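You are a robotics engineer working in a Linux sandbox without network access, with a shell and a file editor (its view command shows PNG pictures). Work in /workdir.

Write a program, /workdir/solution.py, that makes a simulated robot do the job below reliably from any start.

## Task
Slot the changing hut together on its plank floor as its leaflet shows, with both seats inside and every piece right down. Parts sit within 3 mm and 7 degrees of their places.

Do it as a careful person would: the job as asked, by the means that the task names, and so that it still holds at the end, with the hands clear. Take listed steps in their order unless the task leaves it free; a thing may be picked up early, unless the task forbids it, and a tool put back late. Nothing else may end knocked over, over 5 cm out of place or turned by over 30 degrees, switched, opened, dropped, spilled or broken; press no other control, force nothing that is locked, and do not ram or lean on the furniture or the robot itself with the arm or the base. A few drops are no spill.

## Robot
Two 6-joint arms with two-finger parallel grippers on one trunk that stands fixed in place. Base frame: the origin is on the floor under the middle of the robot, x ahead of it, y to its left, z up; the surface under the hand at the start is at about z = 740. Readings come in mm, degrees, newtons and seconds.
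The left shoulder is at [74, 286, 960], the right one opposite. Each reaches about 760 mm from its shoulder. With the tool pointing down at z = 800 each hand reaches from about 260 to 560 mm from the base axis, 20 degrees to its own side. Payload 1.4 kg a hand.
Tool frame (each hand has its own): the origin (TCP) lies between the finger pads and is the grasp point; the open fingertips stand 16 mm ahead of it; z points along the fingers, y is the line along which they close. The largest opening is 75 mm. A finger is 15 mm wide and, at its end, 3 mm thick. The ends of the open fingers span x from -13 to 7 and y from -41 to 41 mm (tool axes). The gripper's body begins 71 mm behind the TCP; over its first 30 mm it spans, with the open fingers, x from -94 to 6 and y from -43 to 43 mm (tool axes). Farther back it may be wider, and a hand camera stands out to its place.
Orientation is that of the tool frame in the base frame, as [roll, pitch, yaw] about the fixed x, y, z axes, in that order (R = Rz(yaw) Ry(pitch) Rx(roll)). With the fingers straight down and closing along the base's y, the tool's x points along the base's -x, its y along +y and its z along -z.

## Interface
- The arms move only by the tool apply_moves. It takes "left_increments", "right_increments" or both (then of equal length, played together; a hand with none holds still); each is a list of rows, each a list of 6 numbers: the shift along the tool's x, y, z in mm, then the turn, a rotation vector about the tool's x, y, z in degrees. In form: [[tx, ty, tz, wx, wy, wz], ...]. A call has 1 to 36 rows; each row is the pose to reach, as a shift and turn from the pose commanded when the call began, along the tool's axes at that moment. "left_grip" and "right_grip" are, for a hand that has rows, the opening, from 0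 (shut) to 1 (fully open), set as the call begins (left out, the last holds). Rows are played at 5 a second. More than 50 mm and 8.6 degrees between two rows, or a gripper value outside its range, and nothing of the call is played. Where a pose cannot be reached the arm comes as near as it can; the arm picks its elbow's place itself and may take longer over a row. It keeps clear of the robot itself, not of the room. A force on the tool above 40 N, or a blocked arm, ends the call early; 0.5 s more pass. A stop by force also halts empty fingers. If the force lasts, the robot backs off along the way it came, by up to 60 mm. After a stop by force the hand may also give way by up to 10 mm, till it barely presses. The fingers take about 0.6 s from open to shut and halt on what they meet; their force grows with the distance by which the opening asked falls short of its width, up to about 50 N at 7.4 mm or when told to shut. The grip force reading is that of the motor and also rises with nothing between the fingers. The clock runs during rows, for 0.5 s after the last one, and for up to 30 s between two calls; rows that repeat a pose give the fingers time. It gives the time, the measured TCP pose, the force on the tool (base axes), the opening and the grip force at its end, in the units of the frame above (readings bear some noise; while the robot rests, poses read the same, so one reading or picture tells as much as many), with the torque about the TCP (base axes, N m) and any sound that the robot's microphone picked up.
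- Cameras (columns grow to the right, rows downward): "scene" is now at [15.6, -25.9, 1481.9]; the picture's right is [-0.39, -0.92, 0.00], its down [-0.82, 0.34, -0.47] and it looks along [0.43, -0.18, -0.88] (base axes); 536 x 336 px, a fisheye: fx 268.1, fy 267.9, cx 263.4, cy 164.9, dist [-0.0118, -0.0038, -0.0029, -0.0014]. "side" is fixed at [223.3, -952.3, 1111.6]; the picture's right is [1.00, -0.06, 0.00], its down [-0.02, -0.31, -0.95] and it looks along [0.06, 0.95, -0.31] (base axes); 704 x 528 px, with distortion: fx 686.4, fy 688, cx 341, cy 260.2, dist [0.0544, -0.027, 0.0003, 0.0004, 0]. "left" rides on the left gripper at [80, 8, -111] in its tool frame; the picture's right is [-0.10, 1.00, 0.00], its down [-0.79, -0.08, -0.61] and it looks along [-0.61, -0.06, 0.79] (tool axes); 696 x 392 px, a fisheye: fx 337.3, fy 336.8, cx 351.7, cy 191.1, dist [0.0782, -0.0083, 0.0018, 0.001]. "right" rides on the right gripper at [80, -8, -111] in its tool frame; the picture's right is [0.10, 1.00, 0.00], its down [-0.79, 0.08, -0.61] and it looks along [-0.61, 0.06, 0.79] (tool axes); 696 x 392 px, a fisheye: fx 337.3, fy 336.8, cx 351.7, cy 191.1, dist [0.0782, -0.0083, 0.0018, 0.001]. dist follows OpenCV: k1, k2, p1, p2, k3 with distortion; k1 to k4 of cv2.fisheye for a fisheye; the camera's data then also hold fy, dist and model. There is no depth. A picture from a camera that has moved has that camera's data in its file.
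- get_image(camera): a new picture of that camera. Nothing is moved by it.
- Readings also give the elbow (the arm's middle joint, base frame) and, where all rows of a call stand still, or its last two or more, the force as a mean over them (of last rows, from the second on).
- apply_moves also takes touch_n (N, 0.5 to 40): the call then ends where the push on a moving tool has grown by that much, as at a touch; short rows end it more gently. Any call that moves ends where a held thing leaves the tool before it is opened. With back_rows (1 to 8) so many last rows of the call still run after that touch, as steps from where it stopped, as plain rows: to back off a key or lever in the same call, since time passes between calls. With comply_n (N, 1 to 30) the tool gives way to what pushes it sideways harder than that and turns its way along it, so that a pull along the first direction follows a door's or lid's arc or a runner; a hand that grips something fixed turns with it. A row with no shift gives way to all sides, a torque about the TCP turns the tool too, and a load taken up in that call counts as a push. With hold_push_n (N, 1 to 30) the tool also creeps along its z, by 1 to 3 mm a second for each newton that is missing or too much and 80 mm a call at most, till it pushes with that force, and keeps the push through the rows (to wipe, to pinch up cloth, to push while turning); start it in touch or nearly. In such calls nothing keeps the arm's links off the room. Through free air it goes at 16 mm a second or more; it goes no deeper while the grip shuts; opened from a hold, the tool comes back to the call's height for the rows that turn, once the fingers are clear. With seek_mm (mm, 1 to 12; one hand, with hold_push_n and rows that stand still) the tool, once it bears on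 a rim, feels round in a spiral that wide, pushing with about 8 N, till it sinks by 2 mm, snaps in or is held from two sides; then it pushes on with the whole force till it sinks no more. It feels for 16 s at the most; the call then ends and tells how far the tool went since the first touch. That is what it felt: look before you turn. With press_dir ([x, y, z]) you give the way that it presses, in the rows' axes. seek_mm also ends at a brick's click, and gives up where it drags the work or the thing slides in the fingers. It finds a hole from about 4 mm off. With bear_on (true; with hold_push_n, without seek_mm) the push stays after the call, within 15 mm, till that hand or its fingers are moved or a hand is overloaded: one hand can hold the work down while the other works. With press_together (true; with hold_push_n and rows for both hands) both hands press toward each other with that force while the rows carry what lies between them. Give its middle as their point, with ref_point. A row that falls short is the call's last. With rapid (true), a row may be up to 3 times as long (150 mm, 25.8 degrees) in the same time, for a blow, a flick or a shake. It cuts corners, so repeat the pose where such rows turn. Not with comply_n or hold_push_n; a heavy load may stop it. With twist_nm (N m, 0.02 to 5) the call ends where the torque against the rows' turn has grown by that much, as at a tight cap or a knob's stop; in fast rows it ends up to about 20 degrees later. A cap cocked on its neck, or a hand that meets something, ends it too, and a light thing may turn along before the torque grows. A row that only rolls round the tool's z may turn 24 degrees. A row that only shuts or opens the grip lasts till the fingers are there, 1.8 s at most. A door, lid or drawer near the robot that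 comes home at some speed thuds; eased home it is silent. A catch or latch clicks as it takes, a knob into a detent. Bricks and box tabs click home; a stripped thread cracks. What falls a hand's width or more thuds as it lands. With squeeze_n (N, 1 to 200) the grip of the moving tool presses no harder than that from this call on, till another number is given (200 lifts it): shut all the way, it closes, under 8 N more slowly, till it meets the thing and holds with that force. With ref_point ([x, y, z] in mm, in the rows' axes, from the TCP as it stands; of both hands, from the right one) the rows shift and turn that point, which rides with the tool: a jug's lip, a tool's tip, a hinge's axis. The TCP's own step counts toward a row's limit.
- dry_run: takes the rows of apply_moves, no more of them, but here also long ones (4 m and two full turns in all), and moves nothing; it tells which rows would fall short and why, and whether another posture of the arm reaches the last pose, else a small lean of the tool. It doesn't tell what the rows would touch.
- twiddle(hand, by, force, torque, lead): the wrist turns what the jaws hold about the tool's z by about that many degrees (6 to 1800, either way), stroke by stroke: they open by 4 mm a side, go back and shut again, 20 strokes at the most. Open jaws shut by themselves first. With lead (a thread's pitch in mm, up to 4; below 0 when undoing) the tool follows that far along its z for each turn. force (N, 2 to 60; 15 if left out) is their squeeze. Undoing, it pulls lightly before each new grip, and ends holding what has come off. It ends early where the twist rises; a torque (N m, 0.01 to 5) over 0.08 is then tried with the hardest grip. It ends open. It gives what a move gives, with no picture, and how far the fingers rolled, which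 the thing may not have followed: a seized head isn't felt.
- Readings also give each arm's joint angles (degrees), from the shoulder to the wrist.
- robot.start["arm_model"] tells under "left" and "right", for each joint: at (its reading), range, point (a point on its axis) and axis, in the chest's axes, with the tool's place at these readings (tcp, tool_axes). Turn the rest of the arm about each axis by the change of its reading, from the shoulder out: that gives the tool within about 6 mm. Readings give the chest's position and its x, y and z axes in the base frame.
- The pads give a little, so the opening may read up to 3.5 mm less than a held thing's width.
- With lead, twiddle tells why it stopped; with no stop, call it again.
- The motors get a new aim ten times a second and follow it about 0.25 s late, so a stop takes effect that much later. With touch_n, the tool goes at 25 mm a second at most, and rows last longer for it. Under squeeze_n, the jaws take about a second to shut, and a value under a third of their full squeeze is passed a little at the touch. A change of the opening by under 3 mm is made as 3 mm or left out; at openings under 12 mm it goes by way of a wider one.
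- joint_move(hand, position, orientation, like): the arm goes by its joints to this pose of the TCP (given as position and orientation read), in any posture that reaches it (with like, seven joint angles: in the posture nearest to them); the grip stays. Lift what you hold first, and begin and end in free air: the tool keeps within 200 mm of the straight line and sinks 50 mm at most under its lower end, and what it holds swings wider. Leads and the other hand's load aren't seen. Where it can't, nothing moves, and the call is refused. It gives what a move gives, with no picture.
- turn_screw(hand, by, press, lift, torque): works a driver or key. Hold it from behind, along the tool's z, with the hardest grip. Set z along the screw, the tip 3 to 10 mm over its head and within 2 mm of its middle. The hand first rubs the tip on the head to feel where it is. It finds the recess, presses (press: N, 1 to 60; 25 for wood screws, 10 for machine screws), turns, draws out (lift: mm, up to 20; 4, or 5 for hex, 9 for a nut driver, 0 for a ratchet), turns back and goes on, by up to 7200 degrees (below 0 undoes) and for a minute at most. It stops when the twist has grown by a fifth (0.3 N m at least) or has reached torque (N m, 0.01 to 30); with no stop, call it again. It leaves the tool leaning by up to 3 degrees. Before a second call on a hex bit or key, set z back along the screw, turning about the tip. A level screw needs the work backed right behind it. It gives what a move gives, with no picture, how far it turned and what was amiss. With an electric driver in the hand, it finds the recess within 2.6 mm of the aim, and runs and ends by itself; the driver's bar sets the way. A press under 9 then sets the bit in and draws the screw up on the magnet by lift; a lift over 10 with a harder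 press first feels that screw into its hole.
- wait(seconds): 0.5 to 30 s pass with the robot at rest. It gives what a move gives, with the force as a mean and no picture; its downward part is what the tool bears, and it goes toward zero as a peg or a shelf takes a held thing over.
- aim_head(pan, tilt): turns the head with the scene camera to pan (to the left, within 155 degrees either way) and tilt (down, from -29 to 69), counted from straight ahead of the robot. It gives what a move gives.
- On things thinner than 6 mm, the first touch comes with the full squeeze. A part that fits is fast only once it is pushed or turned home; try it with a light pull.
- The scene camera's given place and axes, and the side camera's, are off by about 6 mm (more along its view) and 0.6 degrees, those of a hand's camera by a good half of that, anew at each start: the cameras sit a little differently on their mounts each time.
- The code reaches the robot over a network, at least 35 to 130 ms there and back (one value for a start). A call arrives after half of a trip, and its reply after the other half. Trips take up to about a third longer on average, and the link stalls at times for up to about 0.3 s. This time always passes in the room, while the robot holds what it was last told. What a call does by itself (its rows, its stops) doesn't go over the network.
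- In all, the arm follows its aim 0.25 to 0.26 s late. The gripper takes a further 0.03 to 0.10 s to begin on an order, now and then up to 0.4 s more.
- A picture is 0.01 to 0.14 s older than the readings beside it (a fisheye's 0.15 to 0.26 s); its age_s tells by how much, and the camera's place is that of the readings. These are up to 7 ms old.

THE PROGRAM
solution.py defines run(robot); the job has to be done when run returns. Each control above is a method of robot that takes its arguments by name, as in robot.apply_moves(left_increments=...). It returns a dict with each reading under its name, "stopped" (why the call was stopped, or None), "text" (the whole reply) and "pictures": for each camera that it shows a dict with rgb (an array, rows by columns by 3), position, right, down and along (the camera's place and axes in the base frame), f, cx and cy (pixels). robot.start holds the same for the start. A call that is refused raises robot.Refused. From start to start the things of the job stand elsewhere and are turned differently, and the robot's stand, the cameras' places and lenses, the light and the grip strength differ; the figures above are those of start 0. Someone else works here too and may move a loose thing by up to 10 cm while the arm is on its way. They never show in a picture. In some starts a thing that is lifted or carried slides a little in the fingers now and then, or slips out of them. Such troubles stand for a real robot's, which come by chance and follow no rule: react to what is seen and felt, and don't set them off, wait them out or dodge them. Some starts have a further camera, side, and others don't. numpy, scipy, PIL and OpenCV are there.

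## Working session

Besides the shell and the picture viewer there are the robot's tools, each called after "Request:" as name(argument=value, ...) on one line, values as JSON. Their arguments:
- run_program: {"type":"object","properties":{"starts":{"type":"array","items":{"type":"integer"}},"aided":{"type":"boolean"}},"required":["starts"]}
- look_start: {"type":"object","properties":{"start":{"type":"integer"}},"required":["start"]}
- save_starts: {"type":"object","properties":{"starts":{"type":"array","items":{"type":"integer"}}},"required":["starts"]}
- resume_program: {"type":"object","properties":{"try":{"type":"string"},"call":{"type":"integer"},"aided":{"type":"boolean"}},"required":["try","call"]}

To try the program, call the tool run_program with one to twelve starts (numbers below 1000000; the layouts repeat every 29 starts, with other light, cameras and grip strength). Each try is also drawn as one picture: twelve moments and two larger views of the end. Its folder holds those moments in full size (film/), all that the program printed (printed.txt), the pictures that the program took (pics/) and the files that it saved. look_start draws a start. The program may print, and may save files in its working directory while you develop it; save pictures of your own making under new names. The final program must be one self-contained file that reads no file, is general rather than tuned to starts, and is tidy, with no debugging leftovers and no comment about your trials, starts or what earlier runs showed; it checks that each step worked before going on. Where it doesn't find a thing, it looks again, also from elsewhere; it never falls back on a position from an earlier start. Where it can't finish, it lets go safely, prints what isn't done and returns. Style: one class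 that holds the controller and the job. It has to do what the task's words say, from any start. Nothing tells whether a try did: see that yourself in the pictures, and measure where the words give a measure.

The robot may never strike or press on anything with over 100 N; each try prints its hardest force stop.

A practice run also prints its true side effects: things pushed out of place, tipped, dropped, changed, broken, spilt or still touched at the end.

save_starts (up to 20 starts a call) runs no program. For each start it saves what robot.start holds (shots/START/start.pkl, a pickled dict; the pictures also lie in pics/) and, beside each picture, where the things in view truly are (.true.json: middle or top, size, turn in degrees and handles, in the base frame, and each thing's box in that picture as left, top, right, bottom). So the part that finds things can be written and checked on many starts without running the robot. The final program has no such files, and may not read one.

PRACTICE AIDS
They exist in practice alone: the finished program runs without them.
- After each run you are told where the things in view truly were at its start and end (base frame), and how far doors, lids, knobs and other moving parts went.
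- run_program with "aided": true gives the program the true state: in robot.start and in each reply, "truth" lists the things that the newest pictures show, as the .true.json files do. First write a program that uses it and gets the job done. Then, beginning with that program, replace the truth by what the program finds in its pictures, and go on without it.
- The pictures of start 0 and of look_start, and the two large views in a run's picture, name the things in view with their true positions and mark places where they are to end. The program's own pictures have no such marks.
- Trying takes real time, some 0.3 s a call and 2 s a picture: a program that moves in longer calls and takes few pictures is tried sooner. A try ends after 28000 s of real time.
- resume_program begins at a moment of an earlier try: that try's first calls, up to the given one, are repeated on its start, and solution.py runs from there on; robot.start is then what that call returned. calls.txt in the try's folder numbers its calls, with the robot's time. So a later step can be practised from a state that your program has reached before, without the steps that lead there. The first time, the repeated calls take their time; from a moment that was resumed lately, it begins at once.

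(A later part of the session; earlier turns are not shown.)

```bash
cd /workdir; cat dev/src/10_job.py
```

```text
class HutBuilder:
    """The controller for both arms, and the job."""

    def __init__(self, robot):
        self.robot = robot
        self.lenses = {}
        self.base = flat(-435, 30, -762)                # the robot's base frame; a guess until the board is found
        self.lost = False                               # the last look did not show the board where it was thought to be
        self.board, self.beam = body(shape(board_faces()), SAME), body(shape(box(*BEAM, BLACK)), self.base, masks=True)
        self.finger = {side: shape(finger_faces(side)) for side in (-1, 1)}
        self.finger_skin = {side: skin(finger_faces(side), 4) for side in (-1, 1)}
        self.palm, self.palm_skin = [shape(faces) for faces in palm_blocks()], skin(sum(palm_blocks(), []), 10)
        self.parts = leaflet_steps()
        self.floor, *self.steps = self.parts
        self.arms = [self.arm_of(name) for name in ("left", "right")]

    # ------------------------------------------------------------- the job

    def build(self):
        """Goes through the leaflet, and again for any piece that a later one has disturbed."""
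        try:
            for arm in self.arms:
                self.hurry(arm, list(np.linspace(arm.aim, PARKED, 20)))
            self.get_bearings()
            self.draw_nearer()
            for part in self.steps * 3:
                self.install(part)
        except Trouble as trouble:
            print(f"Stopped: {trouble}.")
        for arm in self.arms:
            with suppress(Trouble):
                self.travel(arm, PARKED)
        undone = [part.name for part in self.steps if not self.sits(part)]
        print(f"Not in place: {', '.join(undone)}." if undone else "The hut is built.")

    def get_bearings(self):
        """Finds the work board, and how each free hand and its camera truly lie."""
        for arm in self.arms:
            self.travel(arm, PARKED)
        self.find_board()
        for arm, side in zip(self.arms, (1, -1)):
            if arm.part:
                continue
            for angles in self.lookouts(arm, np.array([-60, 130 * side, 0]), side * np.array([-20, -50, 0]), (10, 30)):
                self.travel(arm, angles)
                if not arm.mounted:
                    self.find_camera(arm)
                if arm.mounted and self.look([arm])[0].found:
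                    break
            else:
                raise Trouble(f"the {arm.name} hand's camera does not show the work board")

    def draw_nearer(self):
        """If the back wall's rack is out of easy reach, draws the board's end a little nearer by the wall in front."""
        arm, (back, front) = self.arms[1], [part for part in self.steps if part.name.endswith("wall")]
        way = min((inv(self.base) @ back.pose)[0, 3] - EASY_REACH, 50)
        if way < 15:
            return
        self.survey()
        moves = [self.taking(arm, front, grip, front.pose) for grip in grips_at([(0, 50, 0)], 3, 20)]
        move = min(moves, key=lambda move: move.cost + move.grip.cost)
        if move.cost == np.inf:
            return
        with suppress(Trouble):
            self.grasp(move)
            start = aim = arm.tool
            for _ in range(5):
                rest = way + difference(start, arm.tool)[0]
                if rest > 4:
                    aim = frame((-min(rest, 30), 0, 0)) @ aim
                    self.glide(arm, aim)
        if arm.part:
            self.base = self.beam.pose = frame(-difference(start, arm.tool)[:3]) @ self.base
            self.let_go(move)
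        front.pose, front.seen = move.source, False
        self.get_bearings()

    def install(self, part):
        """Takes one piece to its place in the hut, unless it sits there, and tries again after any trouble."""
        move = None
        for _ in range(16):
            try:
                self.survey()
                if not self.holder(part):
                    if part.host:
                        self.install(part.host)
                    if self.sits(part):
                        return
                    move = self.plan(part)
                    self.pick(move)
                self.put(move)
            except Trouble as trouble:
                print(f"The {part.name}: {trouble}.")
                part.troubles.append(str(trouble))
                hopeless = part.troubles.count(str(trouble)) >= 4
                if self.lost:
                    with suppress(Trouble):
                        self.get_bearings()
                if move:
                    self.recover(move, hopeless or len(part.troubles) % 2 == 0)
                if hopeless:
                    break
        if self.holder(part):
            self.recover(move, True)
        if not self.sits(part):
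            raise Trouble(f"the {part.name} would not go in")

    def holder(self, part):
        return next((arm for arm in self.arms if arm.part is part), None)

    def recover(self, move, put_back):
        """Counts a trouble against the grip, feels whether the piece is still held, and may set it down again."""
        arm, part = move.arm, move.part
        move.grip.cost += 1.5
        with suppress(Trouble):
            if arm.part:
                self.fingers(arm, 0)
                if arm.gap < .8:
                    arm.part, part.seen = None, False
            if arm.part and put_back:
                stops = self.free(part, sum(part.stops, [])) if part.lies else []
                costs = [self.placing(arm, part, self.true_grip(move), stop).cost - 4 * stop[2, 2] for stop in stops]
                goal = (stops + [move.source])[np.argmin(costs + [99])]
                self.put(Record(**dict(vars(move), goal=goal)), False)
        with suppress(Trouble):
            if arm.part and put_back:
                self.let_go(move)

    @staticmethod
    def true_grip(move):
        return Record(pose=inv(move.arm.hold), width=move.grip.width)

    @staticmethod
    def recognised(part):
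        """Whether the last look has shown a piece. A faint likeness will do for one that can't lie just anyhow."""
        return part.seen or not part.lies and part.score > .15

    def check_scene(self):
        if self.lost or not self.floor.seen:
            raise Trouble("the work board or the plank floor has moved")

    def grasp(self, move):
        """Looks at the piece from close by and takes hold of it, gently at first."""
        arm, part, grip = move.arm, move.part, move.grip
        self.fingers(arm, self.opening(arm, part, grip, move.postures[0]))
        self.travel(arm, move.postures[2])
        spread = (3, 3, 1.5, 1, 1, 3) if part.loose else (.3, .3, .3, 1.5, part.swivel, part.swivel)
        for scale in 1, 3:
            self.look([arm], part, np.multiply(scale, spread))
            self.check_scene()
            if self.recognised(part):
                break
        if not self.recognised(part) or norm(difference(move.source, part.pose)) > 12:
            raise Trouble("it is no longer where it was seen")
        try:
            self.reach(arm, part.pose @ move.approach)
            for force in 7, 200:
                self.fingers(arm, 0, squeeze_n=force)
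            if not max(.8, grip.width - 4) < arm.gap < grip.width + 2:
                raise Trouble("the fingers missed it")
        except Trouble:
            part.seen = False
            self.let_go(move)
            raise
        arm.part, arm.hold = part, self.squared(part, inv(arm.tool) @ part.pose, inv(grip.pose))

    def pick(self, move):
        """Takes hold of the piece and lifts it, unless it only has to be set right."""
        self.grasp(move)
        if not self.over(move.part, move.goal):
            self.lift(move.arm, self.lifted(move.part, move.arm.tool))

    @staticmethod
    def squared(part, hold, planned):
        """How a piece lies in the hand once the pads have pressed it into their middle plane. A pole keeps its turn."""
        step, pole = difference(planned, hold), planned[:3, 2] * bool(part.host)
        return displaced(planned, step * (1, 0, 1, 0, 1, 0) + np.r_[0, 0, 0, pole * (pole @ step[3:])])

    def lift(self, arm, goal):
        """Raises the tool from where it truly is to the goal, and wiggles it if its piece sticks."""
        self.relax(arm)
        self.glide(arm, goal)
        for more in 0, 6, 12, 18:
            if arm.tool[2, 3] > goal[2, 3] - 10:
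                return
            self.shake(arm, [arm.aim, self.solve(arm, raised(goal, more), arm.aim)[0]], 2)
        raise Trouble("it sticks")

    @staticmethod
    def over(part, goal):
        """Whether a piece is so near its place that it can be brought there in a straight line."""
        miss = difference(goal, part.pose)
        return norm(miss[:2]) < 25 and norm(miss[3:]) < 15

    @staticmethod
    def miss(part, goal):
        """How far a piece's feet are beside their place, and how far the highest is over it."""
        misses = apply(part.pose, part.feet) - apply(goal, part.feet)
        return Record(beside=misses[:, :2].mean(0), height=misses[:, 2].max())

    @contextmanager
    def watched(self, move):
        """Has the free hand look on, if there is room for it, and gives the hands whose cameras see the work."""
        watcher, path = self.other(move.arm), self.way_to_watch(move)
        if path is None:
            yield [move.arm]
            return
        try:
            self.fingers(watcher, 75)
            self.hurry(watcher, path)
            yield [watcher, move.arm]
        finally:
            self.hurry(watcher, path[np.abs(np.array(path) - watcher.aim).max(1).argmin()::-1])

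    def put(self, move, wary=True):
        """Carries the piece over its place, sinks it home, lets go and looks how it sits."""
        arm, part, goal = move.arm, move.part, move.goal
        final = self.final(part, goal)
        if not self.over(part, goal):
            posture = self.solve(arm, goal, NEUTRAL, arm.hold)[0]
            self.travel(arm, self.solve(arm, self.hover(part, goal), posture, arm.hold)[0])
        with self.watched(move) as eyes:
            self.check_hold(eyes, part)
            self.check_scene()
            if wary and self.miss(part, goal).height > part.guides[0][0]:
                self.check_grip(move, eyes)
            for guide in part.guides:
                self.enter(arm, goal, eyes, *guide)
            self.press_home(arm, goal, eyes)
            if part.play and final:
                self.centre(arm, goal, eyes)
            self.let_go(move)
            part.loose = bool(part.lies) and not final
            if part.host and final:
                self.look(eyes, part.host, (1, 1, 1, .5, .5, .5))
            self.look(eyes, part, (1, 1, 1.5, 2.5, 2.5, 1 + 2 * part.swivel))
            part.seen = part.seen and self.faced(part, eyes)
        for flag in self.steps:
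            if flag.host and (flag is part or flag.host is part and self.over(flag, flag.goals[0])):
                flag.seen = False       # its turn only shows from above
        self.survey()
        if final and not self.sits(part):
            raise Trouble("it does not sit right")

    def check_hold(self, eyes, part, improve=True):
        """Finds how the piece lies in the fingers, and where the piece is that it is to go into."""
        if part.host and self.over(part, part.goals[0]):
            self.look(eyes, part.host, (3, 1.5, 1, 1, 1, 1), improve)
            if not self.sits(part.host, (5.5, 5.5, 7, 7.5)):
                raise Trouble(f"the {part.host.name} has moved")
        for scale in 1, 3:
            swivel = part.swivel * (scale if part.lies else 1)
            self.look(eyes, part, (3 * scale, max(.5, swivel / 3), 3 * scale, swivel, 2.5 * scale, swivel), improve)
            if part.seen:
                return

    def check_grip(self, move, eyes):
        """Makes sure that the piece was seen in the hand, and that the hand has room to put it in as it lies there."""
        arm, part = move.arm, move.part
        if not self.recognised(part):
            raise Trouble("it is not to be seen in the hand")
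        slide = difference(inv(arm.hold), move.grip.pose)
        if part.repeat and (norm(slide[:3]) > 4 or part.troubles) and self.faced(part, eyes):
            self.count_stripes(arm, eyes)
        if norm(slide[3:]) > 8 and self.placing(arm, part, self.true_grip(move), move.goal).cost == np.inf:
            raise Trouble("it lies askew in the hand")

    def count_stripes(self, arm, eyes):
        """A wall that has slid in the fingers may have been fitted two stripes off: takes the best of three fits."""
        part, hold, fits = arm.part, arm.hold, []
        for count in 0, -1, 1:
            arm.hold = hold @ frame((count * part.repeat, 0, 0))
            self.update(arm)
            self.look(eyes, part, (1, .5, 1, .4, 1, .4), False)
            fits.append((part.score - .04 * abs(count), arm.hold, part.seen))
        _, arm.hold, part.seen = max(fits, key=lambda fit: fit[0])
        self.update(arm)

    def enter(self, arm, goal, eyes, top, through, *sway):
        """Lowers the held piece through a guide. Where it misses, it aims anew and may feel about with a sway."""
        part, aside = arm.part, np.zeros(3)
        for attempt in range(8):
            miss = self.miss(part, goal)
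            if miss.height < through and norm(miss.beside) < 6:
                return
            if miss.height < top + 8:
                self.lift(arm, raised(arm.tool, top + 15 - miss.height))
            if attempt == 7:
                break
            if attempt:
                self.glide(arm, raised(goal, top + 15), arm.hold)
                self.check_hold(eyes, part)
            aim = frame(aside) @ goal
            self.glide(arm, raised(aim, top + 15), arm.hold)
            self.glide(arm, raised(aim, through - 3), arm.hold, 3)
            if any(sway):
                if attempt and self.miss(part, goal).height > through:
                    turns = np.linspace(0, 2 * np.pi, 17)[1:, None] * (1, 2) * (-1) ** attempt
                    places = np.c_[sway * np.sin(turns), np.linspace(top - 1, top - 9, 16)]
                    self.urge(arm, [aim @ frame(place) for place in places], 12)
                self.urge(arm, [raised(aim, through - 10)], 2 if attempt else 4)
            self.check_hold(eyes, part, False)
            spiral = np.array([np.cos(2.4 * attempt), np.sin(2.4 * attempt)])
            aside[:2] = .6 * np.clip(difference(part.pose, aim)[:2], -4, 4) + min(.5 * attempt, 1.2) * spiral
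        self.glide(arm, self.hover(part, goal), arm.hold)
        raise Trouble("it does not slip in")

    def urge(self, arm, poses, swings):
        """Takes the held piece through poses close by: with a shake or, where it is in a piece that yields, slowly."""
        path = [arm.aim]
        for pose in poses:
            path.append(self.solve(arm, pose, path[-1], arm.hold)[0])
        if arm.part.host:
            self.follow(arm, path, 3)
        else:
            self.shake(arm, path, swings)

    def press_home(self, arm, goal, eyes):
        """Presses the held piece down till it is home, it sinks no more, or the fingertips are on the ground."""
        miss = self.miss(arm.part, goal)
        for depth in 6, 6, 9, 12:
            tips = apply(arm.tool, [(-6, 0, 16), (6, 0, 16)])[:, 2].min() - self.ground(*arm.tool[:2, 3])
            if min(miss.height, tips) < 1.5:
                return
            self.urge(arm, [raised(goal, max(miss.height - 30, -depth / (2 if arm.part.host else 1)))], 4)
            self.check_hold(eyes, arm.part, False)
            before, miss = miss, self.miss(arm.part, goal)
            if before.height - .4 < miss.height < 2.6:
                return

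    def centre(self, arm, goal, eyes):
        """Centres a piece that has play along the ridge, or its host by it, aiming beyond by some of what was missed."""
        part, aim = arm.part, raised(goal, .5)
        for share in 0, .6, .5, .4, .4:
            miss = difference(part.pose, goal)
            if part.host:
                miss[1] = min((difference(part.host.pose, place) for place in part.host.goals), key=norm)[1]
            if abs(miss[1]) < 1.1 and abs(miss[5]) < 1.5:
                return
            aim = displaced(aim, (share or bool(part.host)) * miss * (0, 1, 0, 0, 0, 1))
            self.urge(arm, [aim], 2)
            self.check_hold(eyes, part, False)

    def let_go(self, move):
        """Eases the arm, opens the fingers and draws them straight back."""
        arm = move.arm
        self.relax(arm)
        self.fingers(arm, self.opening(arm, move.part, move.grip, arm.angles), squeeze_n=200)
        arm.part = None
        self.glide(arm, withdrawn(arm.tool))

    def sits(self, part, slack=None):
        """Whether a piece was seen right down in its place. In its slot it may lean by as much as the slot lets it."""
        eased = part.slack + len(part.troubles) * np.array([.15, .15, .5, 2])
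        *beside, yaw, lean = slack or np.minimum(eased, (3.3, 3, 6.5, 7.5))
        for goal in part.goals * part.seen:
            miss, turn = self.miss(part, goal), difference(goal, part.pose)[3:]
            if max(norm(miss.beside / beside), abs(turn[2]) / yaw, abs(miss.height) / 3, norm(turn[:2]) / lean) < 1:
                return True
        return False
```

```bash
cd /workdir; cat dev/src/15_arms.py
```

```text
    # ---------------------------------------------------------------- arms

    def arm_of(self, name):
        """An arm's geometry, and what is known so far of how its true place differs from its readings."""
        start = self.robot.start
        model = start["arm_model"][name]
        chest, tool = frame(start["chest position"]), frame(model["tcp"])
        chest[:3, :3], tool[:3, :3] = (Rotation.from_matrix(np.transpose(axes)).as_matrix()
                                       for axes in (start["chest axes"], model["tool_axes"]))
        axes, limits = np.array(model["axis"])[JOINTS], np.array(model["range"])[JOINTS]
        doubts = [2] * 6 + [0, .3, .4, 1.5, 1.5, 0] + [.5] * 6 + [0] * 6 + [1.5] * 3 + [.4] * 3
        arm = Record(name=name, chest=chest, flange=tool, axes=axes / norm(axes, axis=1, keepdims=True),
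                     points=np.array(model["point"])[JOINTS], rest=np.array(model["at"])[JOINTS],
                     low=limits[:, 0] + (3, 3, 31, 2, 3, 3), high=limits[:, 1] - (3, 3, 3, 2, 3, 3),
                     errors=np.zeros(len(doubts)), doubt=np.diag(np.square(doubts)), rest_error=np.zeros(6),
                     seen=NEUTRAL, mounted=False, part=None, hold=None)
        self.read(arm, start)
        arm.aim = arm.angles
        arm.mount = inv(self.posture(arm, arm.angles).read) @ self.base @ self.view_of(name, start["pictures"][name]).reading
        return arm

    def posture(self, arm, angles):
        """Where the motors put the tool at these angles (read), and where it then truly is (tool)."""
        pose, axes, points = self.base @ arm.chest, np.empty((6, 3)), np.empty((6, 3))
        for i, turn in enumerate(angles - arm.rest):
            axes[i], points[i] = pose[:3, :3] @ arm.axes[i], apply(pose, arm.points[i])
            joint = frame(turn=arm.axes[i] * turn)
            joint[:3, 3] = arm.points[i] - joint[:3, :3] @ arm.points[i]
            pose = pose @ joint
        read = pose @ arm.flange
        rates = twists(axes, points, read[:3, 3])
        masses = np.array([points[2], points[3], apply(read, (-35, 0, -100))])
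        levers = cross(axes[:, None], masses - points[:, None])[..., 2]
        loads = (levers * (np.arange(6)[:, None] < (2, 3, 6))).sum(1) / 100
        shifts, own = np.eye(6), np.zeros((6, 6))
        shifts[:, 3:] = twists(np.eye(3), 0, read[:3, 3])
        own[:3, :3] = own[3:, 3:] = read[:3, :3]
        terms = np.hstack([rates, rates * loads, rates * (angles - NEUTRAL) / 100, shifts, own])
        nearness = np.exp(-((angles - arm.seen) ** 2).sum() / 40 ** 2)
        return Record(read=read, tool=displaced(read, terms @ arm.errors + nearness * arm.rest_error),
                      axes=axes, points=points, rates=rates, terms=terms, friction=FRICTION + DRAG * np.abs(loads))

    def spread(self, arm):
        """How far the tool may be from where it is thought to be, as a covariance."""
        terms = self.posture(arm, arm.angles).terms
        return terms @ arm.doubt @ terms.T + np.diag(np.square([.9] * 3 + [.3] * 3))

    def learn(self, arm, tool, improve):
        """Takes note of the tool's true pose; with improve, also of the joints' offsets and sag that it tells of."""
        posture = self.posture(arm, arm.angles)
        error = difference(posture.read, tool)
        if improve:
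            gain = arm.doubt @ posture.terms.T @ inv(self.spread(arm))
            arm.errors = arm.errors + gain @ (error - posture.terms @ arm.errors)
            arm.doubt = arm.doubt - gain @ posture.terms @ arm.doubt
        arm.rest_error, arm.seen = error - posture.terms @ arm.errors, arm.angles
        self.update(arm)

    def update(self, arm):
        arm.tool = self.posture(arm, arm.angles).tool
        if arm.part:
            arm.part.pose = arm.tool @ arm.hold

    def read(self, arm, reply):
        """Takes an arm's readings. The tool's pose is read more finely than the joints, so it refines them."""
        pose = frame(reply[arm.name + "_position"])
        pose[:3, :3] = Rotation.from_euler("xyz", reply[arm.name + "_orientation"], degrees=True).as_matrix()
        angles = np.array(reply[arm.name + "_joint angles"])[JOINTS]
        posture = self.posture(arm, angles)
        miss = posture.rates.T @ difference(posture.read, self.base @ pose)
        arm.angles = angles + np.linalg.solve(posture.rates.T @ posture.rates + np.eye(6), miss)
        arm.gap = reply[arm.name + "_finger_gap"]
        self.update(arm)

    def solve(self, arm, goal, angles=NEUTRAL, hold=SAME):
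        """Joint angles that bring the tool, or what it holds, to the goal, and the miss.

        The joints truly stand otherwise than they are read, and they have to be within their limits both ways.
        """
        angles, reached = self.descend(arm, "tool", goal, angles, hold)
        if (np.minimum(angles - arm.low, arm.high - angles) < (8, 8, 30, 15, 8, 8)).any():
            possible = self.descend(arm, "read", reached, angles, hold)[1]
            if norm(difference(reached, possible)) > .3:
                angles, reached = self.descend(arm, "tool", possible, angles, hold)
        return angles, difference(reached, goal)

    def descend(self, arm, kind, goal, angles, hold):
        """The angles that bring this kind of pose nearest to the goal, and that pose. At a limit the turn gives way."""
        weights = np.array([1, 1, 1, .3, .3, .3])
        for turn in range(30):
            posture = self.posture(arm, angles)
            pose = getattr(posture, kind) @ hold
            miss, rates = difference(pose, goal), twists(posture.axes, posture.points, pose[:3, 3]) * weights[:, None]
            for _ in range(4):
                step = np.linalg.solve(rates.T @ rates + 1e-3 * np.eye(6), rates.T @ (miss * weights))
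                blocked = (angles <= arm.low) & (step < 0) | (angles >= arm.high) & (step > 0)
                if not blocked.any():
                    break
                rates[:, blocked] = 0
            size = np.abs(step).max()
            angles = np.clip(angles + step * 20 / max(size, 20), arm.low, arm.high)
            if size < .02 or turn > 8 and size < .01 * norm(miss):
                break
        return angles, pose

    # -------------------------------------------------------------- moving

    def play(self, arm, path, **options):
        """Commands one set of joint angles after the other, with rows between them where a step is too long."""
        path = [arm.aim] + list(path)
        path = [angles for a, b, step in zip(path, path[1:], np.diff(self.lengths(arm, path)))
                for angles in np.linspace(a, b, int(step / 41) + 2)[1:]]
        for first in range(0, len(path), 36):
            command = inv(self.posture(arm, arm.aim).read)
            rows = [six(command @ self.posture(arm, angles).read).tolist() for angles in path[first:first + 36]]
            try:
                reply = self.robot.apply_moves(**{arm.name + "_increments": rows}, **options)
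            except self.robot.Refused as refusal:
                raise Trouble(f"the {arm.name} arm refused a move ({refusal})") from None
            arm.aim = path[first + len(rows) - 1]
            for each in self.arms:
                self.read(each, reply)
            if reply["stopped"] or "out of reach" in reply["text"]:
                short = norm(difference(self.posture(arm, arm.aim).tool, arm.tool)[:3])
                self.anchor()
                if reply["stopped"] or short > 15:
                    raise Trouble(f"the {arm.name} arm stopped short ({reply['stopped'] or 'out of reach'})")

    def anchor(self):
        """Sends both arms to where they are, so that their commands are known again."""
        for arm in self.arms:
            arm.aim = arm.angles
            pose, like = inv(self.base) @ self.posture(arm, arm.aim).read, np.zeros(7)
            like[JOINTS] = arm.aim
            with suppress(self.robot.Refused):
                self.robot.joint_move(hand=arm.name, position=pose[:3, 3].tolist(), like=like.tolist(),
                                      orientation=Rotation.from_matrix(pose[:3, :3]).as_euler("xyz", True).tolist())

    def relax(self, arm):
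        """Commands an arm to where it is, so that it stops pressing."""
        self.play(arm, [arm.angles])

    def lengths(self, arm, path):
        """The way along a path, in mm, with a degree counted as 5 mm."""
        poses = [self.posture(arm, angles).read for angles in path]
        steps = np.array([difference(a, b) for a, b in zip(poses, poses[1:])]).reshape(-1, 2, 3)
        return np.r_[0, np.cumsum((norm(steps, axis=2) * (1, 5)).max(1) + 1e-6)]

    def follow(self, arm, path, pace):
        """Goes along a path by about pace mm a row, leading each joint by what its friction holds it back."""
        lengths = self.lengths(arm, path)
        if lengths[-1] < 1:
            return
        speeds = np.ones(int(lengths[-1] / pace) + 3)
        speeds[[0, -1]], speeds[[1, -2]] = .3, .7
        rows = between(path, lengths, np.r_[0, np.cumsum(speeds)] * lengths[-1] / speeds.sum())
        rows = [row + .9 * self.posture(arm, row).friction * np.clip(step / .03, -1, 1)
                for row, step in zip(rows[1:], np.diff(rows, axis=0))]
        self.play(arm, rows + [rows[-1], path[-1]])

    def hurry(self, arm, path):
        """Follows a path through free air, and makes sure that the arm has got to its end."""
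        self.follow(arm, path, 28)
        if np.abs(arm.aim - arm.angles).max() > 4:
            self.anchor()
            raise Trouble(f"the {arm.name} arm did not get where it was sent")

    def shake(self, arm, path, swings):
        """Goes along a short path, swinging the joints to and fro so that friction does not hold them off it."""
        posture, count = self.posture(arm, path[-1]), 4 * swings
        axes, ticks = posture.axes, np.arange(count + 8)
        signs = np.sign([1, 1, -axes[1] @ axes[2], -axes[1] @ axes[3], 1, -axes[0] @ axes[5] + 1e-9])
        sizes = np.interp(ticks, (0, count, count + 8), (1.4, 1.15, .7)) * np.resize([-1, -1, 1, 1], len(ticks))
        rows = between(path, np.linspace(0, count, len(path)), ticks) + sizes[:, None] * signs * posture.friction
        self.play(arm, list(rows) + [path[-1]])

    def line(self, arm, angles, goal, hold=SAME):
        """Joint angles along the straight line from a posture to a goal."""
        start = self.posture(arm, angles).tool @ hold
        step, path = difference(start, goal), [angles]
        for share in np.linspace(0, 1, int(norm(step[:3]) / 15) + 2)[1:]:
            path.append(self.solve(arm, displaced(start, share * step), path[-1], hold)[0])
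        return path

    def glide(self, arm, goal, hold=SAME, pace=8):
        """Brings the tool, or what it holds, straight and slowly to the goal."""
        self.follow(arm, self.line(arm, arm.aim, goal, hold), pace)

    def reach(self, arm, goal):
        """Glides the tool along its fingers to the goal, and takes a new run-up while it comes to rest off it."""
        aim = goal
        for allowed in 2, 2.5, 3, 3.5, 6:
            self.glide(arm, aim @ frame((0, 0, -18)))
            self.glide(arm, aim, pace=3)
            miss = apply(inv(goal), arm.tool[:3, 3])
            if norm(miss) < allowed:
                return
            if miss[2] < -12:
                break
            aim = aim @ frame(-.7 * miss)
        raise Trouble("something is in the fingers' way")

    def travel(self, arm, angles):
        """Takes an arm to a posture by a clear way, after the other arm has made room."""
        for mover, goal in [(self.other(arm), PARKED)] * (angles is not PARKED) + [(arm, angles)]:
            if np.abs(mover.aim - goal).max() > 2:
                path = self.route(mover, goal)
                if path is None:
                    raise Trouble(f"the {mover.name} arm has no clear way")
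                self.hurry(mover, path)

    def fingers(self, arm, gap, **options):
        self.play(arm, [arm.aim] * 3, **{arm.name + "_grip": min(gap / 75, 1)}, **options)

    def other(self, arm):
        return self.arms[arm is self.arms[0]]
```

```bash
cd /workdir; cat dev/src/17_plan.py
```

```text
    # ------------------------------------------------------------ planning

    def hand(self, tool, gap):
        """The bodies of a gripper. A narrow gap lies in the fingers' shadow, so it is drawn shut."""
        fingers = [body(mesh, tool @ frame((0, side * width / 2, 0)), masks=True)
                   for width in [gap] + [0] * int(gap < 8) for side, mesh in self.finger.items()]
        return fingers + [body(mesh, tool, masks=True) for mesh in self.palm]

    @staticmethod
    def skeleton(posture):
        """An arm's foot, shoulder, elbow and wrist, and the end of the motor that stands out from the wrist."""
        points, axis = posture.points, posture.axes[4]
        return np.vstack([points[0] - (0, 0, 60), points[1:4], points[4] + axis * (axis @ (points[4] - points[5]))])

    def bulk(self, arm, angles, gap):
        """An arm as convex solids, with the room that the other arm has to leave it."""
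        posture = self.posture(arm, angles)
        joints = self.skeleton(posture)
        cube = np.array(list(product((-1, 1), repeat=3)))
        ball = np.vstack([cube / np.sqrt(3), np.eye(3), -np.eye(3)])
        return ([b.shape.planes @ inv(b.pose) - (0, 0, 0, 28) for b in self.hand(posture.tool, gap)]
                + [hull(joints[i:i + 2, None] + 75 * ball) for i in range(4)])

    def obstacles(self, without=None):
        """The table with all that stands on it, room for the leaflet and the other toys, and the robot's body.

        The table and the board are taken a little smaller, as the fingertips may brush them.
        """
        leaflet = hull([(x, y, z) for y in (-900, 900) for x, z in ((140, -22), (340, 245), (340, -22))])
        fixed = [block(*extent[:6]) + (0, 0, 0, 2) for extent in GROUND] + [leaflet, block(-400, 400, -900, -475, -22, 90)]
        return (fixed + [block(*extent) @ inv(self.base) for extent in TRUNK]
                + [p.shape.planes @ inv(p.pose) for p in self.parts if p is not without and p.pose is not None])

    @staticmethod
    def distance(points, solids):
        """For each point, about how far it is from the nearest solid."""
        planes = np.vstack(solids).astype("f4")
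        heights = planes[:, :3] @ points.T.astype("f4") + planes[:, 3:]
        ends = np.cumsum([len(s) for s in solids])
        return np.min([heights[end - len(s):end].max(0) for s, end in zip(solids, ends)], 0)

    def hand_skin(self, gap):
        return np.vstack([points + (0, side * gap / 2, 0) for side, points in self.finger_skin.items()] + [self.palm_skin])

    def own_room(self, posture, gap):
        """How far a hand, as it is commanded, stays from where the robot stops it for its beam and upper arm."""
        hand = apply(posture.read, self.hand_skin(gap))
        upper_arm = np.vstack([posture.points[0], np.linspace(*posture.points[1:3], 14)])
        return min(self.distance(apply(inv(self.base), hand), [self.beam.shape.planes]).min() - 6,
                   cdist(hand, upper_arm).min() - 52)

    def clearance(self, arm, angles, gap, solids, load=False):
        """The room around an arm, and with load around its piece. Wrist and camera are to keep more than the fingers."""
        posture, hand = self.posture(arm, angles), self.hand_skin(gap)
        links = between(self.skeleton(posture), range(5), np.linspace(2, 4, 15))
        points = [apply(posture.tool, hand), links]
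        margins = [np.clip(-hand[:, 2] / 15, 0, 8), np.full(len(links), 45)]
        if load and arm.part:
            points.append(apply(posture.tool @ arm.hold, arm.part.skin))
            margins.append(np.zeros(len(points[-1])))
        room, own = (self.distance(np.vstack(points), solids) - np.concatenate(margins)).min(), self.own_room(posture, gap)
        return room if own > 0 else min(room, own)

    def route(self, arm, angles, others=()):
        """A low way up, across and down that keeps clear of everything and of these other solids, or None."""
        other = self.other(arm)
        solids = self.obstacles(arm.part) + self.bulk(other, other.angles, other.gap) + list(others)
        rooms = [self.clearance(arm, end, arm.gap, solids, True) for end in (arm.aim, angles)]
        front = apply(self.base, (BEAM[1], 0, 0))[0]
        best, least = None, -12
        for height in 85, 110, 140, 170, 200, 240, 280, 50, -50:
            legs = []
            for end in arm.aim, angles:
                pose = self.posture(arm, end).tool
                rise = max(height - pose[2, 3], 0)
                forward = np.clip(front + 130 - pose[0, 3], 0, max(rise - 20, 0))
                legs.append(self.line(arm, end, frame((forward, 0, rise)) @ pose) if rise else [end])
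            count = int(np.abs(legs[0][-1] - legs[1][-1]).max() / 2.5) + 2
            path = legs[0][:-1] + list(np.linspace(legs[0][-1], legs[1][-1], count)) + legs[1][-2::-1]
            ways = self.lengths(arm, path)
            needs = np.minimum(np.minimum(rooms[0] + .2 * ways, rooms[1] + .2 * (ways[-1] - ways)) - 2, 20)
            spare = 0
            for i in np.random.default_rng(0).permutation(len(path)):
                room = self.clearance(arm, path[i], arm.gap, solids, True)
                spare = min(spare, room - needs[i] if room >= min(needs[i], 4) else -np.inf)
                if spare <= least:
                    break
            if spare > least:
                best, least = path, spare
            if least > -1:
                break
        return best

    def opening(self, arm, part, grip, angles):
        """How far to open the fingers round a piece: half way to where they would touch something else."""
        solids = self.obstacles(part)
        touch = next((spare for spare in range(24, 72, 4) if self.clearance(arm, angles, grip.width + spare, solids) < 0), 72)
        return grip.width + touch / 2

    @staticmethod
    def hover(part, goal):
        """Where a piece is held, clear of everything, to be looked at before it is put down."""
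        return frame((-part.away, 0, part.guides[0][0] + 17)) @ goal

    @staticmethod
    def lifted(part, tool):
        """The tool after a piece is lifted: a loose one along the fingers, any other straight out of its slot."""
        return tool @ frame((0, 0, -LIFT)) if part.loose else raised(tool, LIFT)

    def stations(self, arm, tool, above):
        """Gives the joint angles and the miss for the tool at a grip, above it, and drawn back from it."""
        angles = NEUTRAL
        for pose in tool, above, withdrawn(tool):
            angles, miss = self.solve(arm, pose, angles)
            yield angles, miss

    def rate(self, arm, part, tool, above, width, give, care):
        """The postures at one end of a move and their cost: how tilted and stretched they are, and how tight the room."""
        cost, postures = 0, []
        for (angles, miss), tilt, weight in zip(self.stations(arm, tool, above), (give, give + 5, 20), (1, .3, 0)):
            reached = norm(miss[:3]) < 1 and norm(miss[3:]) < tilt + part.leeway
            room = self.clearance(arm, angles, width + 12, self.obstacles(part)) + part.leeway if reached else 0
            if room < .5:
                return Record(cost=np.inf)
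            cost += weight * (care * (max(75 - angles[2], 0) / 18) ** 2 + 8 / (room + 1)) + 8 * norm(miss[3:]) / tilt
            cost += 2 * max(1 - self.own_room(self.posture(arm, angles), width + 24) / 16, 0) ** 2
            postures.append(angles)
        return Record(cost=cost, postures=postures)

    def taking(self, arm, part, grip, source):
        """A move's first half. Close to the beam the hand may lean away from it, as far as the piece can follow."""
        cramped = (inv(self.base) @ source)[0, 3] < BEAM[1] + 90
        ways = []
        for lean in (0,) if not cramped else (0, 10, 20) if part.loose else (0, 4):
            approach = grip.pose @ frame((0, 0, lean / 4), (np.copysign(lean, (source @ grip.pose)[0, 1]), 0, 0))
            tool = source @ approach
            way = self.rate(arm, part, tool, self.lifted(part, tool), grip.width, 16 - lean / 2, .7)
            vars(way).update(arm=arm, part=part, grip=grip, source=source, approach=approach, cost=way.cost + lean / 3)
            ways.append(way)
        return min(ways, key=lambda way: way.cost)

    def placing(self, arm, part, grip, goal):
        """A move's second half."""
        return self.rate(arm, part, goal @ grip.pose, self.hover(part, goal) @ grip.pose, grip.width, part.give, 1)

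    def moves(self, part, source, goals, limit, known):
        """The moves that take a piece to one of these goals for less than the limit. known keeps the rated halves."""
        def half(rate, place):
            key = rate, arm.name, id(grip), id(place)
            if key not in known:
                known[key] = rate(arm, part, grip, place) if (place @ grip.pose)[2, 2] < -.3 else Record(cost=np.inf)
            return known[key]

        for grip, arm in product([grip for grip in part.grips if grip.cost + 1 < limit], self.arms):
            for goal in goals:
                if self.final(part, goal) and grip.cost + half(self.placing, goal).cost >= limit:
                    continue
                move = half(self.taking, source)
                if grip.cost + move.cost >= limit:
                    break
                cost = grip.cost + move.cost + half(self.placing, goal).cost
                if cost < limit:
                    yield Record(**dict(vars(move), goal=goal, cost=cost))

    @staticmethod
    def final(part, goal):
        return any(goal is place for place in part.goals)

    def free(self, part, stops):
        """Those of the stops where the piece would stand clear of the others."""
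        solids = self.obstacles(part)
        return [stop for stop in stops if self.distance(apply(raised(stop, 22), part.skin), solids).min() > 3]

    def plan(self, part):
        """A piece's next move: the first of a way whose moves are as easy as can be, with as little leeway as will do."""
        known = {}
        for part.leeway, limit in (0, 4), (0, 6), (0, 8), (0, 11), (2, 11), (0, 15), (0, 99), (2, 99), (5, 99):
            move = self.next_move(part, limit, known.setdefault(part.leeway, {}))
            if move:
                return move
        raise Trouble("no hand can take it to its place")

    def next_move(self, part, limit, known):
        """A move to the piece's place or, with a lower limit for each further move, to a stop from which it can go on."""
        def best(goals):
            return min(self.moves(part, part.pose, goals, limit, known), key=lambda move: move.cost, default=None)

        move, onward = best(part.goals), part.goals
        for kind in [] if move else part.stops:
            limit, stops = limit - 2, [stop for stop in self.free(part, kind) if norm(difference(part.pose, stop)) > 15]
            for stop in stops:
                if (first := best([stop])) and any(self.moves(part, stop, onward, limit, known)):
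                    return first
            onward = onward + stops
        return move

    def viewpoints(self, arm, point, solids, yaws, pitches, distances, sides=(0,)):
        """Clear postures in which a hand's camera sees the point just below the open fingers, or to a side of them."""
        for yaw, pitch, side in product(yaws, pitches, sides):
            turn = hand_pose((0, 0, 0), yaw, pitch)
            for distance in distances:
                sight = arm.mount[:3, 3] + distance * np.array([-.41, side, .91]) / np.hypot(1, side)
                angles, miss = self.solve(arm, frame(point - apply(turn, sight)) @ turn)
                if norm(miss) < 5 and angles[2] > 42 and self.clearance(arm, angles, 75, solids) > 25:
                    yield angles
                    break

    def lookouts(self, arm, point, yaws, pitches, distance=290):
        """Viewpoints that keep the hand above anything that may lie on the table unseen."""
        solids = self.obstacles() + [block(-300, 200, -500, 500, -20, 60)]
        return self.viewpoints(arm, point, solids, yaws, pitches, np.add(distance, (0, 50, 110)))

    def way_to_watch(self, move):
        """The free hand's way to where its camera best sees what the working hand's own camera can't, or None."""
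        arm, watcher, part, grip = move.arm, self.other(move.arm), move.part, inv(move.arm.hold)
        busy = [solid for angles, _ in self.stations(arm, move.goal @ grip, self.hover(part, move.goal) @ grip)
                for solid in self.bulk(arm, angles, 45)]
        busy += [part.shape.planes @ inv(pose) for pose in (move.goal, self.hover(part, move.goal))]
        pose = raised(move.goal, part.guides[-1][0] + 10)
        tool = pose @ grip
        things = [(part.shape, pose)] + [(b.shape, b.pose) for b in self.hand(tool, move.grip.width) + [self.beam] + [
            p for p in self.parts if p is not part and p.pose is not None and norm(p.pose[:2, 3]) < 150]]
        point = apply(pose, (0, 0, part.skin[:, 2].mean() / 2))

        def worth(angles):
            seat = self.posture(watcher, angles).tool
            camera = seat @ watcher.mount
            own = [(b.shape, b.pose) for b in self.hand(seat, 75)]
            seen = (self.render(self.lenses[watcher.name], camera, things + own)[2] == 0).sum()
            sight = (point - camera[:3, 3]) / norm(point - camera[:3, 3])
            return np.sqrt(seen) * (.3 + abs(sight @ tool[:3, 1]))

        inward = -np.sign(self.posture(watcher, NEUTRAL).points[0, 1] - self.base[1, 3])
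        postures = self.viewpoints(watcher, point, self.obstacles(part) + busy, inward * np.arange(-20, 131, 25),
                                   (10, 25, 40, 55), (210, 260, 320, 380), (-.8, -.4, 0, .4, .8))
        postures = sorted(postures, key=worth, reverse=True)[3 * len(part.troubles):]
        paths = (self.route(watcher, angles, busy) for angles in postures[:24])
        return next((path for path in paths if path), None)
```

```bash
cd /workdir; cat dev/src/25_seeing.py; cat dev/t.sh dev/tr.sh
```

```text
    # -------------------------------------------------------------- seeing

    def picture(self, camera):
        return self.view_of(camera, self.robot.get_image(camera=camera)["pictures"][camera])

    def find_board(self):
        """Finds the work board in the head's picture. The robot's own beam shows how the camera truly sits."""
        for pan, tilt, turn in (0, 69, 6), (-15, 62, 12), (15, 62, 18):
            self.robot.aim_head(pan=pan, tilt=tilt)
            self.anchor()
            view = self.picture("scene")
            results = []
            for yaw, x, y in product((0, -turn, turn), (360, 440, 520), (-120, -30, 60)):
                view.pose = view.reading
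                board, floor = (body(thing.shape, flat(x, y, 762, yaw), 1) for thing in (self.board, self.floor))
                beam = body(self.beam.shape, SAME, 0, True)
                scene = [(view, [board, floor, beam])]
                self.fit(scene, [self.unknown(board.pose, (20, 20, 2, .2, .2, 1.5), board, floor)], True, (5, 3))
                beam.weight = .5
                self.fit(scene, [self.unknown(board.pose, (15, 15, 1, .1, .1, 1), board, floor),
                                 self.unknown(view.pose, (5, 5, 7, .5, .5, .5), view)], False, (8, 4, 3))
                results.append((self.share([board, floor]), board.pose))
            score, pose = max(results, key=lambda result: result[0])
            if score > .45:
                self.base = self.beam.pose = inv(pose)
                for arm in self.arms:
                    arm.doubt = arm.doubt + np.diag(np.square([0] * 18 + [7] * 3 + [.5] * 3 + [0] * 6))
                    self.update(arm)
                return
        raise Trouble("the work board is not to be seen")

    @staticmethod
    def share(bodies):
        """The share of these bodies' edges that the last fit has found."""
        return sum(b.score * b.count for b in bodies) / max(sum(b.count for b in bodies), 1)

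    def find_camera(self, arm):
        """Finds how a hand's camera sits, from the open fingers in its picture."""
        view = self.picture(arm.name)
        view.pose = arm.mount
        hand = self.hand(SAME, arm.gap)
        for finger in hand[:2]:
            finger.weight = 1
        self.fit([(view, hand)], [self.unknown(SAME, (3, 3, 3, .05, .05, .05), view)], True, (6, 3))
        if min(finger.score for finger in hand[:2]) > .55:
            arm.mount, arm.mounted = view.pose, True

    def look(self, arms, part=None, spread=None, improve=True):
        """Takes a picture with each of these hands, and finds where the hands and, within spread, the piece truly are.

        Gives the views. A piece that is not recognised keeps its pose and no longer counts as seen.
        """
        views = [self.picture(arm.name) for arm in arms]
        hands = {arm.name: self.hand(arm.tool, arm.gap) for arm in self.arms}
        parts = [p for p in self.parts if p.pose is not None]
        bodies = [self.board, self.beam] + parts + [b for hand in hands.values() for b in hand]
        floor = self.floor.pose

        def weigh(scenery, chosen):
            self.board.weight = scenery
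            for p in parts:
                p.masks = p is part or not p.seen or self.holder(p) is not None
                p.weight = chosen * (p is part) if p.masks else scenery * (.01 if p.loose else p.trust)

        places = []
        for arm, view in zip(arms, views):
            weigh(1, 0)
            places.append(self.find_hand(arm, view, bodies, hands[arm.name]))
            for p in parts:
                if places[-1].found and (p.loose or p is self.floor) and p.count > 50 and p.score < .3:
                    p.seen = False
        if part:
            self.find_piece(part, spread, [(view, bodies) for view in views], dict(zip((a.name for a in arms), places)), weigh)
        for arm, view, place in zip(arms, views, places):
            view.found = place.found
            if part and part.seen and arm.part is part:
                arm.hold = inv(place.pose) @ part.pose
            if place.found or part and part.seen:
                self.learn(arm, place.pose, improve and place.found)
            self.update(arm)
        self.carry_along(floor)
        self.lost = any(place.lost for place in places)
        return views

    def find_hand(self, arm, view, bodies, hand):
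        """Moves a hand, with its camera and its piece, till the scene lies on its picture. The floor may have slid."""
        view.pose = arm.tool @ arm.mount
        moves, hut = [view] + hand + [arm.part] * bool(arm.part), self.with_riders(self.floor)
        things, firm = moves + hut, [b for b in bodies if b.weight >= 1]
        before = [thing.pose for thing in things]
        own = np.kron(np.eye(2), arm.tool[:3, :3])
        spread = np.linalg.cholesky(own.T @ self.spread(arm) @ own)
        best = Record(pose=arm.tool, left=spread, moves=moves, found=False, worth=.55, poses=before)
        lost = True
        for scale, slide in (1, .3), (2.5, .3), (1.5, 4):
            place = self.unknown(arm.tool, scale * spread, *moves)
            floor = self.unknown(self.floor.pose, (slide, slide, 0, 0, 0, slide / 4), *hut)
            self.fit([(view, bodies)], [place, floor], True, (6, 3) if norm(spread[:3]) < 5 else (8, 4, 3))
            vars(place).update(found=True, worth=self.share(firm) - .02 * (scale + slide - 1.3),
                               poses=[thing.pose for thing in things])
            lost = lost and place.worth < .42
            if place.worth > best.worth and sum(b.count for b in firm) > 60:
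                best = place
            for thing, pose in zip(things, before):
                thing.pose = pose
            if best is place and all(b.score > .6 for b in firm if b.count > 40):
                break
        for thing, pose in zip(things, best.poses):
            thing.pose = pose
        best.lost = lost and sum(b.count for b in firm) > 120
        return best

    def find_piece(self, part, spread, scenes, places, weigh):
        """Moves a piece till it lies on the pictures: at first alone, then together with the hands."""
        moves, holder = self.with_riders(part), self.holder(part)
        before = [thing.pose for thing in moves]
        spread = np.multiply(spread, (self.facing(part, [view.pose for view, _ in scenes]) ** 2, 1) * 3)
        for scenery in 0, 1:
            weigh(scenery, 1)
            shift = self.unknown(places[holder.name].pose if holder else part.pose, spread, *moves)
            hands = [self.unknown(p.pose, p.left * (1 + 3 * scenery * p.found), *p.moves) for p in places.values()]
            self.fit(scenes, [shift] + hands, not scenery, (4, 3) if scenery else (7,))
            for place, moved in zip(places.values(), hands):
                place.pose = moved.pose
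        part.seen = bool(part.score > .5 and part.count > 12)
        for thing, pose in zip(moves * (not part.seen), before):
            thing.pose = pose

    @staticmethod
    def facing(part, cameras):
        """How well the cameras show how a piece lies in its own plane, from 0 for a plate seen edge-on to 1."""
        sights = apply(inv(part.pose), [camera[:3, 3] for camera in cameras]) - part.skin.mean(0)
        return min(max(abs(sight[1]) / norm(sight) for sight in sights) / .3, 1) if np.ptp(part.skin[:, 1]) < 4 else 1

    def faced(self, part, arms):
        return self.facing(part, [arm.tool @ arm.mount for arm in arms]) == 1

    def on_floor(self, pose):
        return (np.abs(inv(self.floor.pose) @ pose)[:2, 3] < (95, 110)).all()

    def with_riders(self, part):
        """A piece and, if it is the plank floor, all that stands in it."""
        standing = [p for p in self.steps if part is self.floor and not p.loose and not self.holder(p)]
        return [part] + [p for p in standing if self.on_floor(p.pose)]

    def carry_along(self, before):
        """Moves the places on the plank floor as the floor has moved, and those on a piece as that piece has."""
        after, self.floor.pose = self.floor.pose, before
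        shift = after @ inv(before)
        for part in self.steps:
            for place in filter(self.on_floor, part.goals + sum(part.stops, [])):
                place[:] = shift @ place
                if part.host and not part.host.loose:
                    place[:3, 3] = apply(part.host.pose, (0, 0, 48.5))
        self.floor.pose = after

    def patches(self, view, colour):
        """The pixels whose hue is nearer to this colour than to any other of the scene."""
        palette = np.array([colour] + [c for c in PALETTE if c != colour], float)
        shades = self.tones((palette[:, None, None] * np.array([1, .7, .45])[:, None, None]).reshape(-1, 1, 3), .01)
        grey = np.abs(view.drawing - np.array(GREY)).max(2) < 3
        cast = np.median(view.tones[grey], 0) - self.tones(np.array([[GREY]]), 1)[0, 0] if grey.sum() > 500 else 0
        hues = (view.tones - cast)[..., 1:]
        nearest = np.argmin([((hues - shade) ** 2).sum(2) for shade in shades[:, 0, 1:]], 0)
        return cv2.morphologyEx((nearest < 3).astype("u1"), cv2.MORPH_OPEN, np.ones((2, 2)))

    def ground(self, x, y):
        tops = [top for x0, x1, y0, y1, _, top, _ in GROUND if x0 < x < x1 and y0 < y < y1]
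        return 0 if self.on_floor(flat(x, y, 0)) else max(tops)

    def spot(self, part, arm, view):
        """Looks for a loose piece among the patches of its colour, trying each way that it may lie."""
        mask = self.patches(view, part.colour)
        others = [self.board, self.beam] + [p for p in self.parts if p.seen]
        others = [body(b.shape, b.pose) for b in others] + self.hand(arm.tool, arm.gap)
        twins = [(p.shape, p.pose) for p in self.parts if p.colour == part.colour and p.seen]
        known = cv2.dilate((self.render(view.lens, view.pose, twins)[2][::2, ::2] >= 0).astype("u1"), np.ones((15, 15)))
        count, labels, stats, _ = cv2.connectedComponentsWithStats(cv2.dilate(mask * (1 - known), np.ones((7, 7))))
        painted_on = part.shape.rims[np.repeat((part.shape.colours == part.colour).all(1), np.diff(part.shape.starts))]
        best, most = None, .3
        for label in 1 + np.argsort(-stats[1:, cv2.CC_STAT_AREA])[:8]:
            patch = (labels == label) & (mask > 0)
            if patch.sum() < 60:
                continue
            rays = unproject(view.lens, np.argwhere(patch)[:, ::-1]) @ view.pose[:3, :3].T
            for lie in part.lies:
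                level = apply(lie, painted_on).mean(0)
                points = view.pose[:3, 3] + rays * (level[2] - 18 - view.pose[2, 3]) / rays[:, 2:]
                x, y, _ = points.mean(0)
                if not (-300 < x < 200 and -480 < y < 480):
                    continue
                long = np.linalg.eigh(np.cov(points[:, :2].T))[1][:, 1]
                pose = flat(x, y, self.ground(x, y), np.degrees(np.arctan2(long[1], long[0]))) @ frame(-level * (1, 1, 0))
                guess = body(part.shape, pose @ lie, 1)
                size = np.ptp(part.skin[:, 0])
                for spread in (size / 7, size / 7, 2, .1, .1, 6), (2, 2, 2, .5, .5, 2):
                    self.fit([(view, others + [guess])], [self.unknown(guess.pose @ inv(lie), spread, guess)], True, (5, 3))
                drawn = self.patches(Record(tones=self.tones(view.drawing, .6), drawing=view.drawing), part.colour)
                drawn = (drawn > known) & (cv2.dilate(patch.astype("u1"), np.ones((41, 41))) > 0)
                worth = guess.score * (guess.count > 20) * (drawn & patch).sum() / (drawn | patch).sum()
                if worth > most:
                    best, most = guess.pose, worth
        if best is not None:
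            part.pose, part.seen, part.loose = best, True, True

    def survey(self):
        """Finds each piece whose place is not known."""
        for part in self.parts:
            if not part.seen and not self.holder(part):
                self.find(part)

    def find(self, part):
        """Looks for a piece where it was last, then from one lookout after the other, and notes what else turns up."""
        left, right = self.arms
        spots = [(right, -110, -200), (right, -150, -360), (right, -140, -60), (right, -20, -330), (left, -120, 120),
                 (right, 40, -120), (left, 0, 260), (right, -170, -250), (right, -100, -420)]
        spots = [(arm, np.array([x, y, -16])) for arm, x, y in spots] * bool(part.lies)
        if part.pose is not None:
            middle = apply(part.pose, part.skin.mean(0))
            spots = [(arm, middle) for arm in (self.arms if middle[1] > 0 else (right, left))] + spots
        for (yaws, scale), (arm, point) in product((([0, 30, -30, 60, -60], 1), ([70, -70, 50, -50, 15, -15], 3)), spots):
            spread = (30, 30, .1, .1, .1, 6) if part is self.floor else np.multiply(scale, (3, 3, 2, 2, 2, 3))
            postures = self.lookouts(arm, point, yaws, (-10, 5, 20, 35), 220 if part.host else 290)
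            angles = next((angles for angles in postures if part.pose is None
                           or self.facing(part, [self.posture(arm, angles).tool @ arm.mount]) == 1), None)
            if angles is None or arm.part:
                continue
            self.fingers(arm, 75)
            self.travel(arm, angles)
            view, = self.look([arm], None if part.pose is None else part, spread)
            for missing in self.steps:
                if view.found and missing.lies and not missing.seen and not self.holder(missing):
                    self.spot(missing, arm, view)
            if part.seen:
                return
        raise Trouble(f"the {part.name} is not to be seen")
#!/bin/sh
# t.sh RUN T0 T1 [DROP]: a compact trace between two sim times
awk -v a=$2 -v b=$3 '{t=substr($0,2,5)+0} t>=a&&t<=b' /workdir/runs/$1/trace.txt | grep -v -E "opening|${4:-vantage|route}" | sed -E 's/^\[ *([0-9]+)\|[ 0-9]*\]/\1/; s/  +/ /g; s/\[ /[/g; s/ ([lr]\??) ([0-9.\/,R]+) \[[^]]*\]/ \1 \2/g; s/ F \[[^]]*\]//; s/ \([0-9.]+s\)//; s/-0\.0/0/g; s/\b0\.0\b/0/g; s/\b0\././g' | cut -c1-${5:-190}
#!/bin/sh
# tr.sh RUN FROM TO: a compact piece of a trace, between two patterns
awk "/$2/{p=1} p{print} p&&/$3/{exit}" /workdir/runs/$1/trace.txt | grep -v "opening" | sed -E 's/^\[ *([0-9]+)\|[ 0-9]*\]/\1/; s/  +/ /g; s/\[ /[/g; s/ ([lr]\??) ([0-9.\/,R]+) \[[^]]*\]/ \1 \2/g' | cut -c1-${4:-230}
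```

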